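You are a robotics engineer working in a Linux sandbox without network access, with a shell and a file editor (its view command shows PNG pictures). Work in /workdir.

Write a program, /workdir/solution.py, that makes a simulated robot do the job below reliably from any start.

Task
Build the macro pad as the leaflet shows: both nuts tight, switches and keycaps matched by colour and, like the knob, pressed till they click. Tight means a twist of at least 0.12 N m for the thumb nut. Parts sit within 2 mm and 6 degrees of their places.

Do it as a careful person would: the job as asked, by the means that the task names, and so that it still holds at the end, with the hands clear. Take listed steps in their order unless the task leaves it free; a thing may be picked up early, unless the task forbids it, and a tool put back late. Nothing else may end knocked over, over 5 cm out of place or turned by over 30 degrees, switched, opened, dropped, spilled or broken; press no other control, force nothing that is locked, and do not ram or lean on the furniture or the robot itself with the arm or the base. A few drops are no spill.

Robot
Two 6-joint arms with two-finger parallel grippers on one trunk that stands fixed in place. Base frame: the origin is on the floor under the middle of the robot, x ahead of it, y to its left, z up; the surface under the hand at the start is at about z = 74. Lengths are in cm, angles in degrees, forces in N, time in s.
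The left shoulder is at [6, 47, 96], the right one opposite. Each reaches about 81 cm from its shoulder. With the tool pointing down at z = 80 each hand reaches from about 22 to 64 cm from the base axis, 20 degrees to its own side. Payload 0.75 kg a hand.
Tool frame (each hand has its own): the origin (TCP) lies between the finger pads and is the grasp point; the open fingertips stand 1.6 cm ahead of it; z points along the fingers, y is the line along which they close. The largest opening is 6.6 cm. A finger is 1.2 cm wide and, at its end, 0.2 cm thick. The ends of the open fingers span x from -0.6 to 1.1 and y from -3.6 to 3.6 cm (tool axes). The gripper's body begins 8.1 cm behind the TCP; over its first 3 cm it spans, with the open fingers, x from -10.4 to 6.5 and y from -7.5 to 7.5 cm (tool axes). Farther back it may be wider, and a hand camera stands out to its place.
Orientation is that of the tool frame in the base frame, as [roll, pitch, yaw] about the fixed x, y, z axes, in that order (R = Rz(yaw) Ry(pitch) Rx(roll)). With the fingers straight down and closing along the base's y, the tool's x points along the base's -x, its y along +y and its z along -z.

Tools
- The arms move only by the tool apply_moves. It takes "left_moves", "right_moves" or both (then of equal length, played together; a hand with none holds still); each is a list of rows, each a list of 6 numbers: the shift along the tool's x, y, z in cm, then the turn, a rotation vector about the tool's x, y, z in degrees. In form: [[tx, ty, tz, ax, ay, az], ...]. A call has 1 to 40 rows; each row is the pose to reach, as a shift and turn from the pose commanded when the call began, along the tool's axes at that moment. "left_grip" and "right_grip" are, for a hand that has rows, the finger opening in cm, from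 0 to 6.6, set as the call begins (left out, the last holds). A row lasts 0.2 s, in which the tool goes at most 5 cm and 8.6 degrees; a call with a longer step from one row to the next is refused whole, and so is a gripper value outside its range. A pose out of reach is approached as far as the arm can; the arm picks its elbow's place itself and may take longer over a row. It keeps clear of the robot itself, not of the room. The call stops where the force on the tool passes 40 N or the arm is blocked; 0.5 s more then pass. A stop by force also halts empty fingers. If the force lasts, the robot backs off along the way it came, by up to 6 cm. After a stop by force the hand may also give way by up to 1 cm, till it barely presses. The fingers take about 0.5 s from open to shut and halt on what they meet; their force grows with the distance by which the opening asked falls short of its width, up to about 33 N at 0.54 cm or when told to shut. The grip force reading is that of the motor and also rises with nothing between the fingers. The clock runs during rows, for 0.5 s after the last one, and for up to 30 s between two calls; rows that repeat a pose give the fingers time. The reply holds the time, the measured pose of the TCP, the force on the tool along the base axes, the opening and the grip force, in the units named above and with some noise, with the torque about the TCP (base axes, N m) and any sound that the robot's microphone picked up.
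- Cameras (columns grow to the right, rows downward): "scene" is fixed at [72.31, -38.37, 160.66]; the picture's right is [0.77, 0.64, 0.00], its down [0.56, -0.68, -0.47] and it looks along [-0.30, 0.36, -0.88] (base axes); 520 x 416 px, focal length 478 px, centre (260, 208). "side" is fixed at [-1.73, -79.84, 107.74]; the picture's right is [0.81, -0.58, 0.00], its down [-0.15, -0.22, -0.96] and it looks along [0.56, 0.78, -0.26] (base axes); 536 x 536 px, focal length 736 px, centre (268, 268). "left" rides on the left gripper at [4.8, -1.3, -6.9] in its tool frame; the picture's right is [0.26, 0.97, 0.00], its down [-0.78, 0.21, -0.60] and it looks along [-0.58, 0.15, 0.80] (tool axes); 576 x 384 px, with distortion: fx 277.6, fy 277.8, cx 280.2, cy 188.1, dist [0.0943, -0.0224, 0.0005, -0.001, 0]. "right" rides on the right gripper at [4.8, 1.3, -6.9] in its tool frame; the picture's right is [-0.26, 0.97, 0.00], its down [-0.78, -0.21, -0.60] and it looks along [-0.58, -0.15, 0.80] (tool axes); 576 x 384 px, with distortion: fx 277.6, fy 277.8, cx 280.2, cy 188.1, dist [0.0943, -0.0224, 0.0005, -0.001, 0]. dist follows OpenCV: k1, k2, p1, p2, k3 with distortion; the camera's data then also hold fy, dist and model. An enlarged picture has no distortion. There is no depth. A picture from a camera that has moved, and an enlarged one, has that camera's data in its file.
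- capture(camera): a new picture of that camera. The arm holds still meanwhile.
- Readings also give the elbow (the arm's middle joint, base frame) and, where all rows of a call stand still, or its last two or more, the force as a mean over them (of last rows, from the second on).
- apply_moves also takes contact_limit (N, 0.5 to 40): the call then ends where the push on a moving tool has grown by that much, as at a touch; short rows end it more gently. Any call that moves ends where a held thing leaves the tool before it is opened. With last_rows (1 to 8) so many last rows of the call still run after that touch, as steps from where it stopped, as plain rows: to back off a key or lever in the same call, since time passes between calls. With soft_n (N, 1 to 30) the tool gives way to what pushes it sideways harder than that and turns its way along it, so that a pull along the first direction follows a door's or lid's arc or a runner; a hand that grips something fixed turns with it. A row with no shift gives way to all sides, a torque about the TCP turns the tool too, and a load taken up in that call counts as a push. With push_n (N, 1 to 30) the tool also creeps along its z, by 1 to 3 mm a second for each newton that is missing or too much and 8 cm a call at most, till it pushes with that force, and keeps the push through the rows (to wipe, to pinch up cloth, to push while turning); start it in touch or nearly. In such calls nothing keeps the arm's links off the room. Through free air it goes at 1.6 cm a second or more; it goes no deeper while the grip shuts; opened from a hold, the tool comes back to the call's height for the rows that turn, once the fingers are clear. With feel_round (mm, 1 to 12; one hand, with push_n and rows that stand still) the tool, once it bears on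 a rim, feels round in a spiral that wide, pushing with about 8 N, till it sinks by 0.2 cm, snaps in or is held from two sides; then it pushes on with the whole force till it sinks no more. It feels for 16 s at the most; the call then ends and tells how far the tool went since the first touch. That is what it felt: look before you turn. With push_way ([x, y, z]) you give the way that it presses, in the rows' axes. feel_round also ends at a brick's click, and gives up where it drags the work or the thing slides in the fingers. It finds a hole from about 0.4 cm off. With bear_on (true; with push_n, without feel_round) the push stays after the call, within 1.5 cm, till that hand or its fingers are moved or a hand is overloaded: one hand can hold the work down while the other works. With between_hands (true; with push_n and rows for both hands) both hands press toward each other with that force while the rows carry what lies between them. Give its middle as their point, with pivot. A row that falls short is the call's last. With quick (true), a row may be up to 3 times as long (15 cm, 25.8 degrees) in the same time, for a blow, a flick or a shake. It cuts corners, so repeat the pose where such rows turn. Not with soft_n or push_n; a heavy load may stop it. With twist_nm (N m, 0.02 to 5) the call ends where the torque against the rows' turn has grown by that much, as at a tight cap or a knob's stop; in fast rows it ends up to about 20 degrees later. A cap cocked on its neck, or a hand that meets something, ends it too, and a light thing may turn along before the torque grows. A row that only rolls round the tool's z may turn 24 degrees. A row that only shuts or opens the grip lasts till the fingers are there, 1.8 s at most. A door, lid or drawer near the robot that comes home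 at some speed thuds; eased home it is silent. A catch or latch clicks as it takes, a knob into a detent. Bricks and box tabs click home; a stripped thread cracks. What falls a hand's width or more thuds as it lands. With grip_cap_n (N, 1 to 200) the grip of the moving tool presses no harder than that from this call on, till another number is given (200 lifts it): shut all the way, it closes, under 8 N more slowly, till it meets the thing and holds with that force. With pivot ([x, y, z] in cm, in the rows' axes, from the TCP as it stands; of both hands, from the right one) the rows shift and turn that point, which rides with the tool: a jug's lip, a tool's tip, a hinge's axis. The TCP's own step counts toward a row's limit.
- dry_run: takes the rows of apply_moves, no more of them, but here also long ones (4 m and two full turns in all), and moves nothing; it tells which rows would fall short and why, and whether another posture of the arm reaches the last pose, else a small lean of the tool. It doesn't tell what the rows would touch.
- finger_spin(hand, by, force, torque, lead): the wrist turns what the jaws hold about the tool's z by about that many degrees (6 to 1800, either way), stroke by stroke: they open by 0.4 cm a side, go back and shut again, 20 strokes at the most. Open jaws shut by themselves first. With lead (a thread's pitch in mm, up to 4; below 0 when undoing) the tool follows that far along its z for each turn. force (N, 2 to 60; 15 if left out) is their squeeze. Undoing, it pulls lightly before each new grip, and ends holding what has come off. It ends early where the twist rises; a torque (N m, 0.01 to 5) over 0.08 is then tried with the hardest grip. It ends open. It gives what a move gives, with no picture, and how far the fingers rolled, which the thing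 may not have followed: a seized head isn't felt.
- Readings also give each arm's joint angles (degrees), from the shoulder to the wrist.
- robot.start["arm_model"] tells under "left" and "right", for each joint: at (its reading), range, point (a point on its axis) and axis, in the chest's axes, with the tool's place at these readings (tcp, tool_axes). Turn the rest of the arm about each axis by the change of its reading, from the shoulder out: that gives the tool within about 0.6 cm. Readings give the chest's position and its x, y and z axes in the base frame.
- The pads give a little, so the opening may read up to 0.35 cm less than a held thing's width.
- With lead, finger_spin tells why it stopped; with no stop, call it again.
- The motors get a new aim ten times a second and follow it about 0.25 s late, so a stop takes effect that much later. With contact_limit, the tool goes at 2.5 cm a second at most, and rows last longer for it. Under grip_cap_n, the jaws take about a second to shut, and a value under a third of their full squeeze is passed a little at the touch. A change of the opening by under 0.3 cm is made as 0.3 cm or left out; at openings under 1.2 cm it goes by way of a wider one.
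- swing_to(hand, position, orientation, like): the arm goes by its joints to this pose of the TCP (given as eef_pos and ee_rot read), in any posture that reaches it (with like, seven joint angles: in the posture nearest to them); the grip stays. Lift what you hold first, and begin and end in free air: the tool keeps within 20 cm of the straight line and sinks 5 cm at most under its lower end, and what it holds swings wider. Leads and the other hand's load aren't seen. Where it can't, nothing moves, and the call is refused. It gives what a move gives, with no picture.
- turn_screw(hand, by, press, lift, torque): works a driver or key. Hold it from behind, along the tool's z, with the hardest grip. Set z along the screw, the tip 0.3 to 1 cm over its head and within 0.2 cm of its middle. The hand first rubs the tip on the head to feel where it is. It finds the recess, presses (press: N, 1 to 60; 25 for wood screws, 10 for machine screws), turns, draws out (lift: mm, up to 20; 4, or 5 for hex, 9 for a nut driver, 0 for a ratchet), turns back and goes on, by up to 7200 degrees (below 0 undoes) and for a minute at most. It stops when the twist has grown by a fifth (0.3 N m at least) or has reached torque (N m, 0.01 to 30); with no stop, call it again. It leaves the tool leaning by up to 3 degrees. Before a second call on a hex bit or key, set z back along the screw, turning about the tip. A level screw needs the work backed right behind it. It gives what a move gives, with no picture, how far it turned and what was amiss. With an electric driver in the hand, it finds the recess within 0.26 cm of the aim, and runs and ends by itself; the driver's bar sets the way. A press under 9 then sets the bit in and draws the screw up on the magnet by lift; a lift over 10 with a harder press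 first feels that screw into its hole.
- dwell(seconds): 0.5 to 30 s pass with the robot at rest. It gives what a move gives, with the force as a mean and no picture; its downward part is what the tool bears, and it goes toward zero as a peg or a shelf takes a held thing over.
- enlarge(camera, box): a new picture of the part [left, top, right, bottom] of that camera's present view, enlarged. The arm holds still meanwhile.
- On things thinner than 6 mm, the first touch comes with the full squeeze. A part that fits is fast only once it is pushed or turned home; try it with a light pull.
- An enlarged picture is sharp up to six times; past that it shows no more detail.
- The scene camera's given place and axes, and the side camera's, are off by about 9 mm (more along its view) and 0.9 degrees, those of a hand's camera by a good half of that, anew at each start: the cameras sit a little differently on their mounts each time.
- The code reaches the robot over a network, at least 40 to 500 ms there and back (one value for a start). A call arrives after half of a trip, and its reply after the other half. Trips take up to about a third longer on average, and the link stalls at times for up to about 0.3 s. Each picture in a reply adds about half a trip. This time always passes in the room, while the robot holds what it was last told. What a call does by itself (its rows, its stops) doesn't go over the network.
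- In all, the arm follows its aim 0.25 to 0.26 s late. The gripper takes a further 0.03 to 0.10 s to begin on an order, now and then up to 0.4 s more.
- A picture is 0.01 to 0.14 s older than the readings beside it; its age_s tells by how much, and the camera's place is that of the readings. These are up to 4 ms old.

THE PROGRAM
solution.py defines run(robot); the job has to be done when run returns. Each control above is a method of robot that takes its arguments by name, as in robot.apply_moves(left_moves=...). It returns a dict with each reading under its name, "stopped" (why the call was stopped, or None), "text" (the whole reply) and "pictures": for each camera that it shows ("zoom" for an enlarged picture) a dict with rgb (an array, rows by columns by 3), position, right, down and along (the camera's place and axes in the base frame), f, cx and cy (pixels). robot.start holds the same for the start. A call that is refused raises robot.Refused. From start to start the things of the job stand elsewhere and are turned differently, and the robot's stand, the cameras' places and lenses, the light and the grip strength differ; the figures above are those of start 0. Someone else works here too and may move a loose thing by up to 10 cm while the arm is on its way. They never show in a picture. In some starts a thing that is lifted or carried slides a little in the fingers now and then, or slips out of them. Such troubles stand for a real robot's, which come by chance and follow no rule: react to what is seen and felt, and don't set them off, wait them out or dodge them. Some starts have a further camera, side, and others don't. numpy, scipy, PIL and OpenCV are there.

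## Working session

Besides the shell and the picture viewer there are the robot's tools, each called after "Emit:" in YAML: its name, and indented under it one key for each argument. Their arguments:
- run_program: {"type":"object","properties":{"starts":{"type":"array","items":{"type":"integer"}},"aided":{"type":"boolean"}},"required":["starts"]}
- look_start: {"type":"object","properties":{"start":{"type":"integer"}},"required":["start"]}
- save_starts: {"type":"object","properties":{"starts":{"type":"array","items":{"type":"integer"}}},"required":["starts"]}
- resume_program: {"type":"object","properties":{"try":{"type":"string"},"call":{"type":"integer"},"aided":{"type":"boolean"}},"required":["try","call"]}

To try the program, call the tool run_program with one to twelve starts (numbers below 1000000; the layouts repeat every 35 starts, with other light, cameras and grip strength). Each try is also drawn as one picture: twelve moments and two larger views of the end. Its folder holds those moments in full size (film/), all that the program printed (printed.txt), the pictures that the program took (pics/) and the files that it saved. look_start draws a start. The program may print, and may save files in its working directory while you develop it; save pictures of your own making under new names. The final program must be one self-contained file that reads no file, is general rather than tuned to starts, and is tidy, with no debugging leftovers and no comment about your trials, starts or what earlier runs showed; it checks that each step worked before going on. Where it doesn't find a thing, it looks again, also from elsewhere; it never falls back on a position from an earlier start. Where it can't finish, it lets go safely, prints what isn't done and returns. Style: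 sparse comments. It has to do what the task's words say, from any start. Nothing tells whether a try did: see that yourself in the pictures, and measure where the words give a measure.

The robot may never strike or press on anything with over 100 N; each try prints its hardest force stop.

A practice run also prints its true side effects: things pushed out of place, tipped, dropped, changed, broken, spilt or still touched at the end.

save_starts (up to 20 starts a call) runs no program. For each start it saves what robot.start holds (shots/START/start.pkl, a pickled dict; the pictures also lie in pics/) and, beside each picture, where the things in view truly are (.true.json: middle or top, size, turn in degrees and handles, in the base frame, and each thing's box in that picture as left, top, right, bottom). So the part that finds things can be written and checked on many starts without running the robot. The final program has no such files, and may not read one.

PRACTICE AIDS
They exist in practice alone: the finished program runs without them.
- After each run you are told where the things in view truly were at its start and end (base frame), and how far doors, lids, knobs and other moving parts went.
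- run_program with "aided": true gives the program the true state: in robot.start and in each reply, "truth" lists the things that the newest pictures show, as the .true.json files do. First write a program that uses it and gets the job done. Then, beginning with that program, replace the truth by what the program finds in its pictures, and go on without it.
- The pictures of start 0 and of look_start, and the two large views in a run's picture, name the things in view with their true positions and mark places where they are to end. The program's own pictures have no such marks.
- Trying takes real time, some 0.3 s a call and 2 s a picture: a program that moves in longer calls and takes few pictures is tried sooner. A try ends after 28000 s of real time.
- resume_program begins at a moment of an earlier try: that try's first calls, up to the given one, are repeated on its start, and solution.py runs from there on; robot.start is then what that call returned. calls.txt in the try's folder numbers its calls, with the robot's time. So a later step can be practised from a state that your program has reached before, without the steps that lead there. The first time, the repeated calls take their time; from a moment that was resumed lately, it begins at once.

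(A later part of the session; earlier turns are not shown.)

```bash
cd /workdir && cat src/d_arm.py src/e_world.py src/f_move.py
```

```text
# ---------------------------------------------------------------- the arms

AXES = (2, 1, 1, 2, 1, 2)
LINKS = ((0, 0, 0), (0, 0, 0), (5.955, 0, 30), (0, 0, 30), (0, 0, 0), (0, 0, 0))
HAND = 20.0
LOWEST, HIGHEST = np.array([-120, -95, 22, -115, 8, -168.0]), np.array([120, 69.4, 165, 115, 120, 168.0])
PLAY = np.array([0.28, 0.68, 0.3, 0.05, 0.03, 0.25])
GIVE = np.array([0, 0.2, 0.2, 0, 0, 0])
MOUNT = {'left': frame((4.8, -1.3, -6.9), turn((-31.15, -24.0, 72.5))),
         'right': frame((4.8, 1.3, -6.9), turn((-25.66, -33.42, 100.83)))}
DOWN = np.diag([-1.0, 1.0, -1.0, 1.0])


class Trouble(Exception):
    pass


def check(reply):
    if reply['stopped'] or 'out of reach' in reply['text']:
        raise Trouble(reply['stopped'] or 'the arm does not get there')


def downward(point, yaw=0.0, lean=0.0):
    """A tool pose; at yaw 0 the camera is on the side of -x and a lean points the fingers toward +x."""
    return frame(point, turn((0, 0, yaw)) @ turn((0, -lean, 0))) @ DOWN


def loads(q):
    """How each of three flex terms bends the joints."""
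    a = np.radians(q)
    upper, fore = np.sin(a[1] + 0.196), np.sin(a[1] + a[2])
    hand = fore * np.cos(a[4]) + np.cos(a[1] + a[2]) * np.sin(a[4]) * np.cos(a[3])
    out = np.zeros((6, 3))
    out[1, 0], out[2, 1], out[4, 2] = upper + 0.6 * fore + 0.15 * hand, fore + 0.3 * hand, hand
    return out


def sag(q):
    return np.array([0, -0.9 * loads(q)[1, 0], -0.55, 0, 0, 0])


class Arm:
    """One arm. Poses are true ones: errors holds its joint offsets, flex and camera mount."""

    def __init__(self, robot, state, hand):
        self.robot, self.state, self.hand = robot, state, hand
        side = 1 if hand == 'right' else -1
        self.signs = np.array([side, 1, 1, side, 1, side])
        self.shoulder = np.array([6.0, -47.0 * side, 96.0])
        self.lens = state['pictures'][hand]
        self.errors, self.lag, self.white = np.zeros(15), np.zeros(6), np.zeros(2)
        self.parked = self.clicked = False

    def call(self, name, **arguments):
        reply = getattr(self.robot, name)(**arguments)
        self.state.update(reply)
        heard = ' '.join(line for line in reply['text'].splitlines() if line.startswith('heard'))
        self.clicked = (self.clicked or 'snap' in heard or 'click' in heard) and 'pop' not in heard
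        return reply

    def reading(self, name):
        return np.array(self.state[f'{self.hand}_{name}'], float)

    def chain(self, q):
        frames = [frame(self.shoulder)]
        for axis, link, angle in zip(AXES, LINKS, q * self.signs):
            frames.append(frames[-1] @ frame(link, turn(np.eye(3)[axis] * angle)))
        return frames[1:] + [frames[-1] @ frame((0, 0, HAND))]

    def rates(self, frames, pose):
        """Shift and turn of a pose that rides on the hand, in its own axes, per degree of each joint."""
        axes = np.array([F[:3, k] for F, k in zip(frames, AXES)]) * self.signs[:, None]
        levers = pose[:3, 3] - np.array([F[:3, 3] for F in frames[:6]])
        return np.c_[np.radians(np.cross(axes, levers)) @ pose[:3, :3], axes @ pose[:3, :3]].T

    def joints(self):
        """The joint readings, sharpened by the finer reading of the TCP."""
        q = np.delete(self.reading('joint angles'), 2)
        frames = self.chain(q)
        read = frame(self.reading('eef_pos'), Rotation.from_euler('xyz', self.reading('ee_rot'), True).as_matrix())
        weight = np.array([5, 5, 5, 1, 1, 1.0])
        A = np.r_[self.rates(frames, frames[-1]) * weight[:, None], np.eye(6)]
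        return q + np.linalg.lstsq(A, np.r_[gap(frames[-1], read) * weight, np.zeros(6)], rcond=None)[0]

    def bend(self, q):
        return self.errors[:6] + loads(q) @ self.errors[6:9]

    def tool(self, q=None):
        q = self.joints() if q is None else q
        return self.chain(q + self.bend(q))[-1]

    def mount(self):
        return MOUNT[self.hand] @ step(self.errors[9:])

    def solve(self, pose):
        """Joint readings that put the tool at a pose; None if it is out of reach."""
        wrist = pose[:3, 3] - HAND * pose[:3, 2] - self.shoulder
        out, upper, fore = np.hypot(*wrist[:2]), norm(LINKS[2]), norm(LINKS[3])
        cosine = (wrist @ wrist - upper ** 2 - fore ** 2) / (2 * upper * fore)
        if abs(cosine) >= 1:
            return None
        elbow, kink = np.arccos(cosine), np.arctan2(LINKS[2][0], LINKS[2][2])
        rise = np.arctan2(out, wrist[2]) - np.arctan2(fore * np.sin(elbow), upper + fore * cosine)
        q = np.degrees([np.arctan2(wrist[1], wrist[0]), rise - kink, elbow + kink])
        W = (turn((0, 0, q[0])) @ turn((0, q[1] + q[2], 0))).T @ pose[:3, :3]
        q = np.r_[q, np.degrees([np.arctan2(W[1, 2], W[0, 2]), np.arccos(np.clip(W[2, 2], -1, 1)),
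                                 np.arctan2(W[2, 1], -W[2, 0])])] * self.signs
        q = q - self.bend(q - self.bend(q))
        return q if np.all((q > LOWEST) & (q < HIGHEST)) else None

    def bearing(self, point):
        return np.degrees(np.arctan2(point[1] - self.shoulder[1], point[0] - self.shoulder[0]))

    def reach(self, spots):
        return np.abs(spots - planar(self.shoulder))

    def vantage(self, point, distance, yaw, slant, head_on=False):
        """The tool's pose from which a point shows above the fingers."""
        ray = turn((0, 0, 0 if head_on else self.bearing(point))) @ turn((0, -slant, 0)) @ -UP
        down = unit(np.cross(ray, turn((0, 0, yaw))[:, 1]))
        camera = frame(point - distance * ray, np.c_[np.cross(down, ray), down, ray] @ turn((-23.7, 0, 0)))
        return camera @ inv(self.mount())

    def play(self, path, grip=None, hold=0, loaded=False, **options):
        """Run the joints through a path, one row each, aiming ahead by their sag and friction."""
        before = last = self.joints()
        start, rows, way = self.chain(before + sag(before) + self.lag)[-1], [], np.zeros(6)
        for q in path:
            way, last = np.clip(way + (q - last) / 0.12, -1, 1), q
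            aim = q + sag(q) + PLAY * way
            rows.append(gap(start, self.chain(aim)[-1]).tolist())
        count = int(max(norm(rows[0][:3]) / 2.5, norm(rows[0][3:]) / 8.4)) + 1
        rows[:1] = np.linspace(np.zeros(6), rows[0], min(count, 6) + 1)[1:].tolist()
        options[f'{self.hand}_moves'] = rows + rows[-1:] * hold
        if grip is not None:
            options[f'{self.hand}_grip'] = float(np.clip(grip, 0, 6.6))
        reply = self.call('apply_moves', **options)
        now = self.joints()
        lag = aim - now - sag(now)
        due = np.where(np.abs(now - before) > 0.5, PLAY * way, np.clip(lag, -PLAY, PLAY))
        self.lag = due if reply['stopped'] else lag if loaded else due + np.clip(0.6 * (lag - due), -0.25, 0.25)
        return reply

    def stay(self, grip=None, rows=1, **options):
        options[f'{self.hand}_moves'] = [[0.0] * 6] * rows
        if grip is not None:
            options[f'{self.hand}_grip'] = float(np.clip(grip, 0, 6.6))
        return self.call('apply_moves', **options)

    def lean(self, force):
        """Bear down harder by a force, straight, through the give of the shoulder and the elbow."""
        q = self.joints()
        frames = self.chain(q)
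        sink = frames[-1][2, :3] @ self.rates(frames, frames[-1])[:3]
        first = q + sag(q) + self.lag
        aim = first - GIVE * np.degrees(sink) / 100 * force
        hop = gap(self.chain(first)[-1], self.chain(aim)[-1])
        reply = self.call('apply_moves', **{f'{self.hand}_moves': [(hop * s).tolist() for s in (0.33, 0.67, 1, 1)]})
        now = self.joints()
        self.lag = -sag(now) if reply['stopped'] else aim - now - sag(now)
        return reply

    def line(self, start, end, pace=2.0):
        """Joints along the straight line between two poses."""
        hop = gap(start, end)
        path = [self.solve(start @ step(hop * s)) for s in easing(max(norm(hop[:3]) / pace, norm(hop[3:]) / 5))]
        if path[-1] is None:
            raise Trouble(f'the {self.hand} hand cannot reach {end[:3, 3].round(1)}')
        return [q for q in path if q is not None]

    def slide(self, pose, pace=2.0, **options):
        return self.follow(self.line(self.tool(), pose, pace), **options)

    def follow(self, path, **options):
        for k in range(0, len(path), 34):
            reply = self.play(path[k:k + 34], **options)
            if reply['stopped']:
                break
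        return reply

    def miss(self, pose, point):
        """Where a point of the tool has yet to go, in base axes, and the turn that is left."""
        here = self.tool() @ frame(point)
        return apply(pose, point) - here[:3, 3], gap(here, pose)[3:]

    def nudge(self, pose, point, drop, **options):
        """One step: down, and sideways onto a pose by the wrist, which sticks least, unless that is far off."""
        q, (off, twist) = self.joints(), self.miss(pose, point)
        frames = self.chain(q + self.bend(q))
        here = frames[-1] @ frame(point)
        J = self.rates(frames, here)
        J[:3] = here[:3, :3] @ J[:3]
        if norm(off[:2]) > 0.3 or norm(twist[:2]) > 1.3:
            change = np.linalg.solve(J, np.r_[off[:2], -drop, twist])
        else:
            weight = np.array([30, 30, 0, 1, 1, 3])
            change = np.linalg.solve(J, np.r_[0, 0, -drop, 0, 0, 0])
            change[3:] += np.linalg.lstsq(J[:, 3:] * weight[:, None], np.r_[off, twist] * weight, rcond=None)[0]
        check(self.play([q + change * 0.6, q + change], **options))

    def settle(self, pose, point=(PAD_X, 0, TIP_Z), side=0.1, height=0.2):
        for _ in range(4):
            off, twist = self.miss(pose, point)
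            if norm(off[:2]) < side and abs(off[2]) < height and norm(twist[:2]) < 1.3 and abs(twist[2]) < 0.6:
                break
            if off[2] < -height and self.reading('wrist_force')[2] > 11:
                break
            self.nudge(pose, point, -off[2] * (abs(off[2]) > height))

    def sink(self, pose, point=(PAD_X, 0, TIP_Z), near=0.08):
        """Step down to a pose, or till something bears the tool; how far above the pose it ends."""
        height, extra, free = -self.miss(pose, point)[0][2], 0.0, 3.0
        for _ in range(16):
            if height < near:
                break
            self.nudge(pose, point, min(height, 0.22) + extra, loaded=True)
            before, height = height, -self.miss(pose, point)[0][2]
            force = self.reading('wrist_force')[2]
            if before - height < 0.08:
                if force > free + 3:
                    break
                extra += 0.07
        return height


def easing(need):
    """Shares of the way for rows that start and end gently and are at most 1 / need long."""
    count = int(np.ceil(need)) + 3
    speed = np.minimum(np.minimum(np.arange(1, count + 1) / 2, np.arange(count, 0, -1) ** 1.5 / 6), 1)
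    return np.cumsum(speed) / speed.sum()


# ---------------------------------------------------------------- where things are, and how the arms err

RESTING, PROPPED = np.array([5, 5, 0.03, 0.2, 0.2, 60]), np.array([5, 5, 2, 15, 15, 60])
ERRORS = np.r_[[2.5] * 6, [0.5] * 3, [0.5] * 3, [0.5] * 3]
ROUND = ('nut', 'knob')
LARGE = ('case', 'board', 'plate')
MIDDLE = 0.6 * UP


class Thing:
    def __init__(self, kind, pose, colour=None, spread=RESTING):
        self.kind, self.pose, self.colour = kind, pose, colour
        self.rest, self.spread, self.shape, self.score = pose, spread, SHAPES[kind], 0.0
        self.tints, self.failures = [], []

    def __str__(self):
        return f'{self.colour} {self.kind}' if self.colour else self.kind

    @property
    def place(self):
        return self.pose[:3, 3]

    @property
    def middle(self):
        return apply(self.pose, MIDDLE)

    @property
    def spot(self):
        return planar(self.middle if self.tipped else self.place)

    @property
    def tipped(self):
        return tilt_of(self.pose) > 30 and self.kind not in LARGE

    @property
    def half(self):
        return -self.shape.points[:, :2].min(0)

    @property
    def heights(self):
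        return apply(self.pose, self.shape.points)[:, 2]

    def margin(self, spots):
        return margin(spots, self.spot, np.exp(1j * np.radians(yaw_of(self.pose))), self.half)

    def distance(self, points):
        return self.shape.distance(apply(inv(self.pose), points)).min()

    def rim(self):
        ring = oblong(*self.half[[0, 0, 1, 1]] * (-1, 1, -1, 1), 0)
        count = int(self.half.max()) + 1
        return planar(apply(self.pose, np.linspace(ring, np.roll(ring, 1, 0), count, endpoint=False))).ravel()


class View(Picture):
    """An enlarged picture of a hand camera, of the given width in cm about a point."""

    def __init__(self, arm, point=None, width=None, box=None):
        if box is None:
            lens = arm.lens
            x, y, z = apply(inv(arm.tool() @ arm.mount()), point)
            square_radius = min((x * x + y * y) / z ** 2, 2)
            bulge = 1 + lens['dist'][0] * square_radius + lens['dist'][1] * square_radius ** 2
            whole = np.array(lens['rgb'].shape[1::-1])
            size = whole * np.clip(lens['f'] * width / z / whole[0], 1 / 6, 1)
            centre = lens['f'] * bulge * np.array([x, y]) / z + (lens['cx'], lens['cy'])
            corner = np.clip(centre - size / 2, 0, whole - size)
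            box = np.r_[corner, corner + size]
        super().__init__(arm.call('enlarge', camera=arm.hand, box=[int(v) for v in box])['pictures']['zoom'])
        self.arm, self.q, self.opening = arm, arm.joints(), float(arm.reading('width'))
        self.blockers = [(finger_shape(self.opening, 0.06), inv(arm.mount()))]

    def camera(self):
        return self.arm.tool(self.q) @ self.arm.mount()

    def local(self, pose):
        return inv(self.camera()) @ pose

    def ground(self, pixel, height=TABLE):
        camera = self.camera()
        ray = self.ray(pixel) @ camera[:3, :3].T
        return camera[:3, 3] + ray * (height - camera[2, 3]) / np.minimum(ray[..., 2:], -0.05)


class World:
    """Fits the arms' errors and the things' poses to all sightings at once."""

    def __init__(self, arms):
        self.arms, self.sightings = arms, []

    def note(self, view, thing, found):
        """A thing of None stands for the fingers of the hand that took the view."""
        noise = np.diag(np.square([0.025, 0.025, 0.025, 0.1, 0.1, 0.1]))
        sight = found.pose[:3, 3] @ found.pose[:3, :3]
        small = thing is not None and thing.kind not in LARGE
        noise[:3, :3] += np.outer(sight, sight) * (0.012 if small else 0.003) ** 2
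        if small:
            noise[3:, 3:] += np.diag(np.square([1, 1, 500 if thing.kind in ROUND else 0.5]))
        weight = np.linalg.solve(np.eye(6) + found.info @ noise, found.info)
        self.sightings.append((view.arm, view.q, thing, found.pose, weight))

    def move(self, thing, pose):
        """The thing is at a new pose; its earlier sightings stay with a copy."""
        former = copy.copy(thing)
        self.sightings = [(*s[:2], former, *s[3:]) if s[2] is thing else s for s in self.sightings]
        thing.pose = thing.rest = pose if thing.spread is PROPPED else flat(*pose[:2, 3], thing.rest[2, 3], yaw_of(pose))

    def update(self, view, thing, found):
        """Add a sighting. If it does not agree with the earlier ones, the thing has moved."""
        self.note(view, thing, found)
        self.adjust()
        miss = gap(view.local(thing.pose), found.pose)
        if miss @ self.sightings[-1][4] @ miss > 25:
            self.sightings.pop()
            self.move(thing, view.camera() @ found.pose)
            self.note(view, thing, found)
            self.adjust(3)

    def adjust(self, rounds=2):
        things = list({id(s[2]): s[2] for s in self.sightings if s[2] is not None}.values())
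        slots = {id(thing): 30 + 6 * k for k, thing in enumerate(things)}
        stiff = 1 / np.concatenate([ERRORS, ERRORS, *(thing.spread for thing in things)]) ** 2
        for _ in range(rounds):
            H = np.diag(stiff)
            push = stiff * np.concatenate([-arm.errors for arm in self.arms] + [gap(t.pose, t.rest) for t in things])
            for arm, q, thing, seen, weight in self.sightings:
                J, columns = np.zeros((6, 15)), 15 * self.arms.index(arm) + np.arange(15)
                due = inv(arm.mount())
                if thing is not None:
                    frames = arm.chain(q + arm.bend(q))
                    due = due @ inv(frames[-1]) @ thing.pose
                    J[:, :6] = -arm.rates(frames, thing.pose)
                    J[:, 6:9] = J[:, :6] @ loads(q)
                    J, columns = np.c_[J, np.eye(6)], np.r_[columns, slots[id(thing)] + np.arange(6)]
                back = due[:3, :3].T
                J[:3, 9:12] = J[3:, 12:15] = -back
                J[:3, 12:15] = -back @ np.radians(np.cross(np.eye(3), due[:3, 3])).T
                miss = gap(due, seen)
                weight = weight / (1 + miss @ weight @ miss / 25) ** 0.75
                H[np.ix_(columns, columns)] += J.T @ weight @ J
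                push[columns] += J.T @ weight @ miss
            change = np.linalg.solve(H, push)
            for k, arm in enumerate(self.arms):
                arm.errors = arm.errors + change[15 * k:15 * k + 15]
            for thing in things:
                thing.pose = thing.pose @ step(change[slots[id(thing)]:][:6])


# ---------------------------------------------------------------- moving about

BODY = np.array([(x, y, -7.5) for x in (-2.8, 2.8) for y in (-7.6, 0, 7.6)]
                + [(x, y, z) for x, z in ((-12.2, -11), (-10.8, -8), (5.5, -6.5), (6.5, -8.1)) for y in (-2.5, 2.5)])
# Balls (centre, radius) that the controller keeps clear of the robot's stand.
GUARDS = np.array([(x, side * y, z, r) for x, y, z, r in ((-0.7, 2.2, -4, 5.2), (0.3, 6, -8, 3)) for side in (-1, 1)])
STAND_X, STAND_Z = 17.0, 84.3
LEAFLET_SLOPE, LEAFLET_TOP = 0.57, 103.0


def finger_points(opening):
    return np.array([(PAD_X - 0.07 * h + x * (0.5 + 0.28 * h), side * (opening / 2 + y * (0.18 + 0.45 * h)), TIP_Z - h)
                     for side in (-1, 1) for h in (0, 0.6, 1.2, 2.2, 4) for x in (-1, 0, 1) for y in (0, 1)])


def hand_points(opening):
    """The hand in detail: the rail, the fingers with their roots, and the cameras."""
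    rail = itertools.product((-1.9, 1.9), np.linspace(-7.6, 7.6, 39), (-7.1, -9.6))
    roots = itertools.product((-2.3, 2.3), np.array([-1, 1]) * (opening / 2 + 2.8), (-4.1, -7.1))
    return np.vstack([*rail, *roots, finger_points(opening), BODY[6:]])


class Mover:
    def __init__(self, robot):
        self.state = dict(robot.start)
        self.arms = self.builder, self.helper = Arm(robot, self.state, 'left'), Arm(robot, self.state, 'right')
        self.world = World(self.arms)
        self.loose, self.hints, self.filled = [], [], []
        self.pad = self.tray = self.held = self.holder = None
        self.leaflet, self.stage, self.searches, self.nuts = 56.0, 0, 0, [None, None]

    def things(self):
        return self.loose + [self.pad] * (self.pad is not None)

    def overreach(self, pose):
        """How far the hand's body would stand in the leaflet."""
        x, _, z = apply(pose, BODY).T
        return (x + 2.4 - self.leaflet - LEAFLET_SLOPE * (z - TABLE) - 3 * np.maximum(z - LEAFLET_TOP, 0)).max()

    def outside(self, pose):
        return frame((-max(self.overreach(pose), 0), 0, 0)) @ pose

    def backed(self, pose, distance):
        """Drawn back along the fingers, or straight out of the gap between the leaflet's boards."""
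        return frame(-distance * pose[:3, 2] * (1, self.overreach(pose) <= 0, 1)) @ pose

    def usable(self, arm, pose):
        q = arm.solve(pose)
        if q is None or q[1] > 67.5 or q[2] < 36 or q[4] < 12 or np.any(np.abs(q[3::2]) > (100, 160)) or self.overreach(pose) > 0:
            return False
        x, _, z = apply(pose, np.r_[GUARDS[:, :3], BODY]).T
        clearance = np.hypot(np.maximum(x - STAND_X, 0), np.maximum(z - STAND_Z, 0))
        return np.all(clearance > np.r_[GUARDS[:, 3], [0.3] * len(BODY)]) and z.min() > TABLE + 1.5

    def room(self, pose, opening, but=None):
        """The least distance between the hand and the things."""
        points = apply(pose, np.r_[finger_points(opening), BODY])
        near = [t for t in self.things() if t is not but and t.margin(planar(points)).min() < 1.5]
        return min([t.distance(points) for t in near] + [1.5])

    def level(self, poses):
        """The height of the TCP at which the hand and its load pass over everything along these poses."""
        points = np.r_[finger_points(6.6 * (self.held is None))[::5], BODY]
        if self.held is not None:
            points = np.r_[points, apply(self.held.grasp, self.held.shape.points)]
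        points = np.array([apply(pose, points) - (0, 0, pose[2, 3]) for pose in poses])
        skyline = np.full(points.shape[:2], TABLE + (1.7 if self.held else 4.0))
        for thing in self.things():
            skyline = np.maximum(skyline, thing.heights.max() * (thing.margin(planar(points)) < 3))
        return (skyline + 1.1 - points[..., 2]).max()

    def travel(self, arm, goal, grip=None):
        """Up, across and down to a pose, with the other arm out of the way."""
        for other in self.arms:
            if other is not arm and not other.parked:
                self.park(other)
        arm.parked = False
        self.cross(arm, goal, grip)

    def park(self, arm):
        self.cross(arm, downward((26, np.sign(arm.shoulder[1]) * 40, 98)))
        arm.parked = True

    def cross(self, arm, goal, grip=None):
        if self.overreach(arm.tool()) > 0.5:
            check(arm.slide(self.outside(arm.tool())))
        inward = arm.line(self.outside(goal), goal, 1.0) if self.overreach(goal) > 0.3 else []
        start, goal = arm.tool(), self.outside(goal)
        first, last = arm.joints(), arm.solve(goal)
        if last is None:
            raise Trouble(f'the {arm.hand} hand cannot reach {goal[:3, 3].round(1)}')
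        level = self.level([arm.tool(q) for q in np.linspace(first, last, 30)])
        rise, sink = (max(level - pose[2, 3], 0) for pose in (start, goal))
        up = arm.line(start, lifted(start, rise)) if rise > 0.3 else [first]
        down = arm.line(lifted(goal, sink), goal) if sink > 0.3 else [last]
        marks = [arm.tool(q) for q in np.linspace(up[-1], down[0], 9)]
        hops = np.array([gap(a, b) for a, b in zip(marks, marks[1:])])
        need = 8 * max(np.linalg.norm(hops[:, :3], axis=1).max() / 3, np.linalg.norm(hops[:, 3:], axis=1).max() / 6)
        across = []
        for share in easing(need):
            q = up[-1] + (down[0] - up[-1]) * share
            pose = arm.tool(q)
            pose[2, 3] = marks[0][2, 3] + (marks[-1][2, 3] - marks[0][2, 3]) * share
            mended = arm.solve(self.outside(pose))
            across.append(q if mended is None else mended)
        check(arm.follow(up + across + down + inward, grip=grip))

    def view_from_above(self, arm, point, distance, yaw=0.0, head_on=False, **framing):
        """A view as steep as the arm can manage; None if it cannot get one."""
        for slant in range(12, 60, 4):
            pose = arm.vantage(point, distance, yaw, slant, head_on)
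            if self.usable(arm, pose):
                self.travel(arm, pose, None if self.held else 6.6)
                return View(arm, point, **framing)
        return None
```

```bash
cd /workdir && cat src/g_find.py
```

```text
# ---------------------------------------------------------------- finding the parts

COLOURS = {'red': (0.81, -0.07), 'orange': (0.42, -0.6), 'yellow': (0.08, -0.78), 'green': (-0.57, -0.43),
           'blue': (-0.54, 0.41), 'purple': (0.3, 0.61), 'pink': (0.31, 0.18)}
LILAC, BRASS = np.array([0.085, 0.25]), (0.2, -0.6)
STOCK = {'switch': 7, 'cap': 7, 'nut': 2, 'knob': 1}
SKINS = {kind: np.vstack([square(half, z, cut=half * cut) for half, z in rings for cut in (0.3, 0.6, 0.9)])
         for kind, rings in (('switch', ((0.45, 1.15), (0.53, 1.15), (0.65, 1.03), (0.72, 0.9), (0.75, 0.74))),
                             ('cap', ((0.3, 1.15), (0.55, 1.15), (0.76, 0.95), (0.82, 0.7), (0.82, 0.03), (0.34, 0.03))),
                             ('housing', ((0.2, 0), (0.45, 0), (0.7, 0.2), (0.7, 0.38))))}
SKINS.update({kind: np.vstack([circle(r, z) for r, z in ((0.6, 0.05), (radius, 0.3), (radius, 0.75), (0.6, top))])
              for kind, radius, top in (('nut', 0.89, 1.0), ('knob', 0.95, 1.55))})
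BORES = {'nut': (0.37, 1.0), 'knob': (0.39, 1.55)}
TUMBLING = (0.5, 0.5, 0.5, 15, 15, 15)
SURVEYS = ([(x, y) for k, y in enumerate((-30, -12, 6, 24, 42)) for x in (26, 38.5, 51, 63)[::1 - 2 * (k % 2)]],
           [(x, y) for k, y in enumerate((33, 15, -3, -21, -39)) for x in (23, 33, 45, 57, 66)[::1 - 2 * (k % 2)]])
GRID = np.stack([*np.mgrid[16:74:0.25, -44:56:0.25], np.full((232, 400), TABLE)], -1)


def tone(rgb):
    """Red and blue against green, whatever the brightness."""
    level = np.log(np.float32(rgb) + 8)
    return level[..., ::2] - level[..., 1:2]


def tones(view, pose, points):
    pixels = view.project(apply(pose, points))
    return tone(view.read(pixels[None], view.rgb)[0]) - view.arm.white


def skin(view, kind, pose, points):
    """The colours at those of a part's points that are in sight."""
    points = apply(pose, points)
    shown = ~hidden(points, [(SHAPES[kind], pose), *view.blockers], 0.06)
    return view.read(view.project(points)[None], view.rgb)[0], shown


def tint_of(view, kind, pose):
    """Judged by the bright and vivid spots: glare washes out some, and shaded ones take on the table's colour."""
    rgb, shown = skin(view, kind, pose, SKINS[kind])
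    rgb = rgb[shown if shown.sum() > 9 else ...]
    samples = tone(rgb) - view.arm.white
    return np.average(samples, 0, (np.maximum(samples @ unit(np.median(samples, 0)), 0.001) * (rgb.max(1) + 1.0)) ** 4)


def likeness(view, kind, colour, pose):
    """The share of a part's surface that has the colour it should have."""
    votes = []
    for name, due in [(kind, BRASS if kind == 'nut' else COLOURS.get(colour))] + [('housing', None)] * (kind == 'switch'):
        rgb, shown = skin(view, kind, pose, SKINS[name])
        samples = planar(tone(rgb) - view.arm.white)[shown]
        ratio = samples / planar(due or (1, 0))
        votes += list(np.abs(samples) < 0.33 if due is None else (np.abs(ratio) > 0.3) & (np.abs(np.angle(ratio)) < 0.7))
    return np.mean(votes or [0])


def unlikeness(tint, colour):
    ratio = np.log(planar(tint) / planar(COLOURS[colour]) + 1e-6)
    return np.hypot(0.35 * ratio.real, ratio.imag)


def agreement(view, kind, pose):
    """How well the colours of the board or the plate lie as they should; about 1 at best."""
    if kind == 'board':
        marks = [(np.vstack([oblong(-x, x, -y, y, 0.5) for x in (0.1, 2.6, 5) for y in (0.3, 0.6)]), 'green', 1),
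                 (np.vstack([oblong(-x, x, -y, y, 0.5) for x, y in ((6, 1), (6, 2), (1, 3.3), (4.5, 3.3))]), 'green', -1),
                 (circle(0.5, 1.17, ENCODER, 8), 'green', -0.7)]
    else:
        marks = [(square(0.9, 0.5, at, 0.9 * 0.6), colour, 1 / 7) for colour, at in SEATS.items()]
    return sum(weight * np.clip(tones(view, pose, points) @ unit(COLOURS[colour]) / 0.2, 0, 1).mean()
               for points, colour, weight in marks)


def mosaic(views):
    """The table from above: its tones and brightness, and where it has been seen."""
    shade, light, best = np.zeros(GRID.shape[:2] + (2,)), np.zeros(GRID.shape[:2]), np.ones(GRID.shape[:2])
    for view in views:
        pixels = view.project(apply(inv(view.camera()), GRID))
        outward = np.abs(2 * pixels / view.size - 1).max(-1)
        rgb, use = view.read(pixels, cv2.blur(view.rgb, (3, 3))), outward < best
        shade[use], light[use], best[use] = tone(rgb[use]) - view.arm.white, rgb[use].mean(-1), outward[use]
    return shade, light, best < 1


def patches(kind, views, limit):
    """Places where the colour of a large part covers about its area, the likeliest first."""
    shade, light, seen = mosaic(views)
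    red, blue = shade[..., 0], shade[..., 1]
    framed = cv2.dilate(np.uint8((red < -0.15) & (blue > 0.15)), np.ones((65, 65))) > 0
    mask, area = {'case': ((blue > 0.1) & (red > 0) & (red < 0.3), 110),
                  'board': ((red < -0.1) & (blue < -0.12), 48),
                  'plate': ((np.hypot(red, blue) < 0.08) & (light > 0.9 * np.median(light[seen])) & framed, 45)}[kind]
    mask = np.float32(mask & seen & (GRID[..., 0] < limit))
    distance = np.hypot(*np.mgrid[-12:12.1:0.25, -12:12.1:0.25])
    inner, outer = (cv2.filter2D(mask, -1, np.float32(np.clip((r - distance) / 3, 0, 1)), borderType=0) / 16 / area
                    for r in (9, 12))
    merit = np.minimum(inner, 2 - inner) - (outer - inner)
    places = []
    for _ in range(4):
        best = GRID[np.unravel_index(np.argmax(merit), merit.shape)]
        merit[np.linalg.norm(GRID - best, axis=-1) < 8] = -9
        places.append(best)
    return places


def end_for_end(view, shape, pose):
    """How much better a part fits when turned by half a turn."""
    this, other = (fit(view, shape, pose @ flat(0, 0, 0, angle), [0.001] * 6, 0.05, spacing=1.5).score for angle in (0, 180))
    return other - this


def blobs(view):
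    """Pixels where something of a small part's size differs from its surroundings."""
    shrink = view.f / norm(view.ground(view.c) - view.camera()[:3, 3]) / 8
    lab = cv2.resize(view.lab, None, fx=1 / shrink, fy=1 / shrink, interpolation=cv2.INTER_AREA)
    coded = np.clip(lab * (2, 1.5, 1.5) + (0, 128, 128), 0, 255).astype(np.uint8)
    odd = np.linalg.norm((coded - cv2.medianBlur(coded, 37).astype(np.float32)) / (2.5, 1.5, 1.5), axis=2)
    odd = cv2.GaussianBlur(np.minimum(odd, 25), (0, 0), 4)
    rows, columns = np.nonzero((odd >= cv2.dilate(odd, np.ones((9, 9)))) & (odd > 9))
    pixels = (np.c_[columns, rows] + 0.5) * shrink - 0.5
    return pixels[view.inside(pixels, 8 * shrink)]


def identify(view, point, radius):
    """The kind of small part that fits best when stood near a point, and the fit."""
    fits = {}
    for kind in STOCK:
        poses = [view.local(flat(*point, yaw)) for yaw in ((0,) if kind in ROUND else range(0, 90, 15))]
        found = search(view, SHAPES[kind], poses, radius, (0.5, 0.5, 0.25, 1, 1, 10), 0.06, 2)[0]
        seen = apply(found.pose, SHAPES[kind].points)
        shown = view.inside(view.project(seen)) & ~hidden(seen, view.blockers)
        found.score *= min(1, shown.mean() / 0.8)
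        fits[kind] = found
    return max(fits.items(), key=lambda item: item[1].score)


def tumbled(view, kind, middle, radius, spins=(0,), grain=0.06):
    """Fits of a small part that may lie any way up near a point, the best first."""
    poses = [view.local(frame(middle, turn((0, 0, heading)) @ turn((tilt, 0, 0)) @ turn((0, 0, spin))) @ frame(-MIDDLE))
             for tilt in (0, 25, 50, 75, 98, 118, 140, 160, 180)
             for spin in (spins if tilt % 180 and kind not in ROUND else (0,))
             for heading in range(0, 360 if tilt % 180 else 1 if kind in ROUND else 90, 15)]
    fits = search(view, SHAPES[kind], poses, radius, TUMBLING, grain, 10)
    rise = (view.camera() @ fits[0].pose)[2, 2]
    if kind in ROUND and abs(rise) > 0.8:
        radius, height = BORES[kind]
        flip = frame(height * UP, turn((180, 0, 0)))
        upright = fits[0].pose @ flip if rise < 0 else fits[0].pose
        bore = fit(view, Shape().paint(circle(radius, height)), upright, [0.03] * 6, 0.04, spacing=2)
        fits = [Fit(upright @ flip if bore.score > 0.5 else upright, fits[0].info, fits[0].score)]
    return fits


class Finder(Mover):
    def find_fingers(self, arm):
        """Learn how the camera sits on the hand."""
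        for opening in (5.0, 2.0):
            arm.stay(opening, 4)
            view, pose = View(arm, apply(arm.tool(), (PAD_X, 0, 0.7)), opening + 3.5), inv(arm.mount())
            view.blockers = []
            poses = [frame(pose[:3, 3] * depth, pose) for depth in np.linspace(0.85, 1.15, 7)]
            found = search(view, finger_shape(view.opening), poses if opening > 3 else [pose],
                           1.5 if opening > 3 else 0.3, (0.5, 0.5, 0.5, 0.6, 0.6, 0.6), 0.07)[0]
            if found.score > 0.6:
                self.world.note(view, None, found)
                self.world.adjust(3)

    def survey(self, spots, yaw=0.0):
        views = [self.view_from_above(self.builder if y > -1 else self.helper, np.array([x, y, TABLE]), 37, yaw,
                                      box=(184, 0, 376, 128)) for x, y in spots]
        return [view for view in views if view is not None]

    def sight(self, view, thing, radius, turns=(0,), depths=(1,), shifts=(0,), blockers=()):
        """Fit a large part near where it is thought to be."""
        poses = [view.local(frame((shift.real, shift.imag, 0)) @ thing.pose @ flat(0, 0, 0, angle))
                 for shift in shifts for angle in turns]
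        poses = [frame(pose[:3, 3] * depth, pose) for pose in poses for depth in depths]
        spread = (2, 2, 2, 12, 12, 8) if thing.spread is PROPPED or len(depths) > 1 else (1, 1, 0.3, 1, 1, 5)
        grain = 0.2 if len(poses) > 9 else 0.1
        fits = search(view, thing.shape, poses, radius, spread, grain, 3 + len(poses) // 12, blockers)
        if len(turns) > 9 and thing.kind != 'case':
            fits += [fit(view, thing.shape, f.pose @ flat(0, 0, 0, 180), spread, 0.3, blockers) for f in fits]
        found = max(fits, key=lambda f: f.score + (0 if thing.kind == 'case' else 0.4 * agreement(view, thing.kind, f.pose)))
        if found.score < 0.7 and len(depths) > 1:
            poses = [frame(found.pose[:3, 3] * depth, found.pose @ flat(0, 0, 0, angle))
                     for depth in np.linspace(0.88, 1.12, 9) for angle in (-3, 0, 3)]
            found = max(found, search(view, thing.shape, poses, 1.5, spread, 0.12, 4, blockers)[0], key=lambda f: f.score)
        found = fit(view, thing.shape, found.pose, spread, 0.15, blockers, spacing=3)
        if len(turns) > 9 and thing.kind == 'case' and end_for_end(view, thing.shape, found.pose) > 0:
            found = fit(view, thing.shape, found.pose @ flat(0, 0, 0, 180), spread, 0.15, blockers, spacing=3)
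        return found if found.score > 0.52 and found.count > 150 else None

    def seek(self, thing, distance=0.0):
        """Search all round for a large part, within some distance of where it was."""
        shifts = (0,) if distance == 0 else np.r_[0, distance * 0.75 * np.exp(2j * np.pi * np.arange(6) / 6)]
        if thing.spread is PROPPED:
            self.world.move(thing, flat(*thing.place[:2], TABLE + 1))
        for arm, yaw in ((self.builder, 0), (self.builder, -50), (self.helper, 0)):
            view = self.view_from_above(arm, thing.place, 36, yaw, width=28 + 1.6 * distance)
            found = view and self.sight(view, thing, 4.5, range(0, 180, 9), (1,) if distance else (0.93, 1, 1.07), shifts)
            if found:
                self.world.move(thing, view.camera() @ found.pose)
                self.world.note(view, thing, found)
                self.world.adjust(4)
                return True
            if distance == 0:
                break
        return False

    def circle_round(self, arm, thing, angles):
        """Look at a large part from several sides: this calibrates the arm and tells the part's ends apart."""
        fits = []
        for angle, distance in angles:
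            view = self.view_from_above(arm, thing.place, distance, arm.bearing(thing.place) + angle, width=23)
            found = view and self.sight(view, thing, 4.0, (-6, 0, 6), (0.95, 1, 1.05))
            if found:
                self.world.note(view, thing, found)
                self.world.adjust(4)
                fits.append((view, found))
        if fits and thing.kind == 'case':
            if sum(end_for_end(view, thing.shape, found.pose) for view, found in fits) > 0:
                self.world.move(thing, thing.pose @ flat(0, 0, 0, 180))
            floor = np.vstack([circle(1.8, FLOOR, (x, 0)) for x in (-3, 0, 3)])
            arm.white = arm.white + np.median([tones(v, f.pose, floor) for v, f in fits], (0, 1)) - LILAC
        return bool(fits)

    def find_large(self, kind, views):
        for attempt in range(2):
            for place in patches(kind, views, 66 if kind == 'case' else self.leaflet - 1.5):
                thing = Thing(kind, frame(place + (0, 0, kind != 'case')), spread=RESTING if kind == 'case' else PROPPED)
                if self.seek(thing) and self.circle_round(self.builder, thing, ((-45, 26), (45, 26))):
                    return thing
            views = self.survey(SURVEYS[1 - attempt], 25)
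        raise Trouble(f'the {kind} is not to be found')

    def find_leaflet(self, views):
        shade, light, seen = mosaic(views)
        paper = seen & (np.linalg.norm(shade, axis=-1) < 0.06) & (light > 50)
        rows = np.flatnonzero(cv2.blur(np.float32(paper), (120, 3), borderType=0).max(1) > 0.6)
        rows = rows[GRID[rows, 0, 0] > 52]
        self.leaflet = GRID[rows[0], 0, 0] if len(rows) else 62.0

    def gap_clearance(self, view, point):
        """A function for the distance of points from the leaflet's boards, which lean over their paper bases."""
        wood = np.median(tones(view, view.local(frame(point)), circle(2.2, 0)), 0)
        paper = np.uint8((mosaic([view])[0] @ wood < 0.5 * wood @ wood) & (GRID[..., 0] > self.leaflet - 2))
        paper = np.maximum.accumulate(cv2.morphologyEx(paper, cv2.MORPH_OPEN, np.ones((11, 11))))
        beside = 0.25 * (distance_transform_edt(1 - paper) - distance_transform_edt(paper) + paper - 0.5)
        foot = minimum_filter(GRID[0, 0, 0] + 0.25 * (1 - paper).sum(0) - 0.45, 9)

        def clearance(points):
            x, y, z = points.T
            aside = map_coordinates(beside, 4 * (points - GRID[0, 0])[:, :2].T, order=1, mode='nearest')
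            return np.maximum(aside, 0.87 * (np.interp(y, GRID[0, :, 1], foot) + LEAFLET_SLOPE * (z - TABLE) - x)).min()
        return clearance

    def printed(self, view, point):
        """Whether something seen near the leaflet is only a picture on it."""
        ring = tones(view, view.local(frame(point)), circle(2.2, 0))
        usual = np.median(ring, 0)
        plain = np.mean(np.linalg.norm(ring - usual, axis=1) < 0.07) > 0.5
        return point[0] > self.leaflet - 0.5 and (not plain or not 0.07 < norm(usual) < 0.4 or usual[1] > 0.1)

    def enter(self, view, kind, found):
        """The small part that a fit shows, as a known or a new thing, with the fit turned to suit it."""
        pose, tint = view.camera() @ found.pose, tint_of(view, kind, found.pose) if kind not in ROUND else None
        near = [t for t in self.loose if t.kind not in LARGE and abs(t.spot - planar(pose[:3, 3])) < 1.6]
        same = (t for t in near if t.kind == kind and t.spread is RESTING and (tint is None or unlikeness(tint, t.colour) < 0.55))
        thing = next(same, None) or Thing(kind, flat(*pose[:2, 3], TABLE, yaw_of(pose)))
        self.loose = [t for t in self.loose if t not in near] + [thing]
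        thing.score = max(thing.score, found.score)
        if tint is not None:
            thing.tints.append(tint)
            thing.colour = min(COLOURS, key=lambda colour: unlikeness(np.mean(thing.tints, 0), colour))
        angle = yaw_of(thing.pose) - yaw_of(pose)
        return thing, found.turned(angle if kind in ROUND else 90 * round(angle / 90))

    def oddities(self, view):
        """Places on the open table where a small part may lie."""
        points = view.ground(blobs(view), TABLE + 0.7) - (0, 0, 0.7)
        return [point for point in points if not self.printed(view, point)
                and all(t.margin(planar(point)) > 0.2 for t in self.things() if t.kind in LARGE)]

    def scan(self, views):
        for view in views:
            for point in self.oddities(view):
                kind, found = identify(view, point, 0.6)
                if found.score > (0.5 if kind == 'knob' else 0.58):
                    self.world.note(view, *self.enter(view, kind, found))
        self.world.adjust(3)

    def stray(self, view, kind, colour, middle, radius, grain=0.06):
        """The best fit of a loose part that may lie any way up near a point, and is no other part."""
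        taken = [apply(self.pad.pose @ seat, MIDDLE) for seat in self.filled]
        taken += [t.middle for t in self.loose if t.score > 0.64 and (t.kind, t.colour) != (kind, colour)]
        if not view.known and self.pad.margin(planar(middle)) < radius + 2:
            base = fit(view, self.pad.shape, view.local(self.pad.pose), (0.2, 0.2, 0.2, 0.5, 0.5, 1), 0.35).pose
            view.known, view.maps = [(self.pad.shape.joined(BENEATH, np.eye(4)), base)], {}
        fits = tumbled(view, kind, middle, radius, (0, 30, 60) if self.pad.margin(planar(middle)) < 1 else (0,), grain)
        shrink = 0.05 * view.f / norm(fits[0].pose[:3, 3])
        known = known_edges(view, shrink)
        for found in fits:
            pose = view.camera() @ found.pose
            points, explained = apply(pose, SHAPES[kind].points), known[cells(view, SHAPES[kind], found.pose, shrink, 1)]
            found.score *= min(1, 1.35 - explained.sum() / (len(explained) + 1), 0.25 + likeness(view, kind, colour, found.pose))
            airy = min(points[:, 2].min() - TABLE, *(t.distance(points) for t in [self.tray, *self.things()]))
            if airy > 0.9 or any(norm(apply(pose, MIDDLE) - other) < 0.9 for other in taken):
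                found.score = 0.0
        return max(fits, key=lambda f: f.score)

    def rested(self, view, kind, found):
        """The pose that a fit shows, set on the table unless the part lies on something else."""
        camera = view.camera()
        pose = camera @ found.pose
        middle = apply(pose, MIDDLE)
        low = apply(pose, SHAPES[kind].points)[:, 2].min() - TABLE
        if low > 0.45 and any(t.margin(planar(middle)) < 0.9 for t in [self.tray, *self.things()] if t.kind not in STOCK):
            return pose
        if kind in ROUND and abs(pose[2, 2]) > 0.93:
            pose = frame(middle, turn((180 * (pose[2, 2] < 0), 0, 0))) @ frame(-MIDDLE)
            low = apply(pose, SHAPES[kind].points)[:, 2].min() - TABLE
        sight = middle - camera[:3, 3]
        return frame(-sight * low / sight[2]) @ pose

    def hunt(self, kind, colour, views):
        """Look for a part that may have tumbled: on the pad, and where these views show something unknown."""
        places = [(view, point + 0.7 * UP, 0.8) for view in views for point in self.oddities(view)
                  if all(abs(t.spot - planar(point)) > 1 for t in self.loose if t.score > 0.64)]
        for x in (-5.2, 0, 5.2):
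            view = self.view_from_above(self.builder, apply(self.pad.pose, (x, 0, DECK)), 22, self.builder.bearing(self.pad.place),
                                        width=15)
            places += [(view, apply(self.pad.pose, (x, y, DECK + 0.7)), 2.6) for y in (-2, 2) if view]
        leads = [(view, self.stray(view, kind, colour, point, radius, 0.08)) for view, point, radius in places]
        seen, best = [], (0.53, None, None)
        for view, found in sorted(leads, key=lambda lead: -lead[1].score):
            middle = apply(self.rested(view, kind, found), MIDDLE)
            if found.score < 0.42 or len(seen) > 3 or best[0] > 0.64:
                break
            if all(norm(middle - other) > 1.2 for other in seen):
                seen.append(middle)
                arm = self.builder if middle[1] > -1 else self.helper
                view = self.view_from_above(arm, middle, 17, arm.bearing(middle), width=8)
                if view:
                    found = self.stray(view, kind, colour, middle, 1.3)
                    best = max(best, (found.score, view, found), key=lambda option: option[0])
        if best[1]:
            self.loose.append(Thing(kind, self.rested(best[1], kind, best[2]), colour, PROPPED))

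    def sight_pad(self, view, radius=1.0, turns=(0,), blockers=()):
        """Fit the pad anew; the latest look tells best where it is for the hand in this posture."""
        held = [(self.held.shape, inv(view.arm.mount()) @ self.held.grasp)] if self.held else []
        found = self.sight(view, self.pad, radius, turns, blockers=[*held, *blockers])
        if found:
            self.world.move(self.pad, view.camera() @ found.pose)
            self.world.update(view, self.pad, found)
        return found

    def find_all(self, again):
        if again:
            self.pad, self.loose = None, []
        for arm in self.arms:
            self.park(arm)
            self.find_fingers(arm)
        views = self.survey(SURVEYS[0])
        self.pad = self.find_large('case', views)
        self.circle_round(self.helper, self.pad, ((-40, 36), (-60, 26), (20, 26)))
        self.find_leaflet(views)
        self.loose = [self.find_large(kind, views) for kind in ('plate', 'board')]
        self.tray = Thing('tray', flat(*self.loose[0].place[:2], TABLE, yaw_of(self.loose[0].pose)))
        self.scan(views)
        if any(len({t.colour or t for t in self.loose if t.kind == kind}) < count for kind, count in STOCK.items()):
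            self.scan(self.survey(SURVEYS[1], 25))
```

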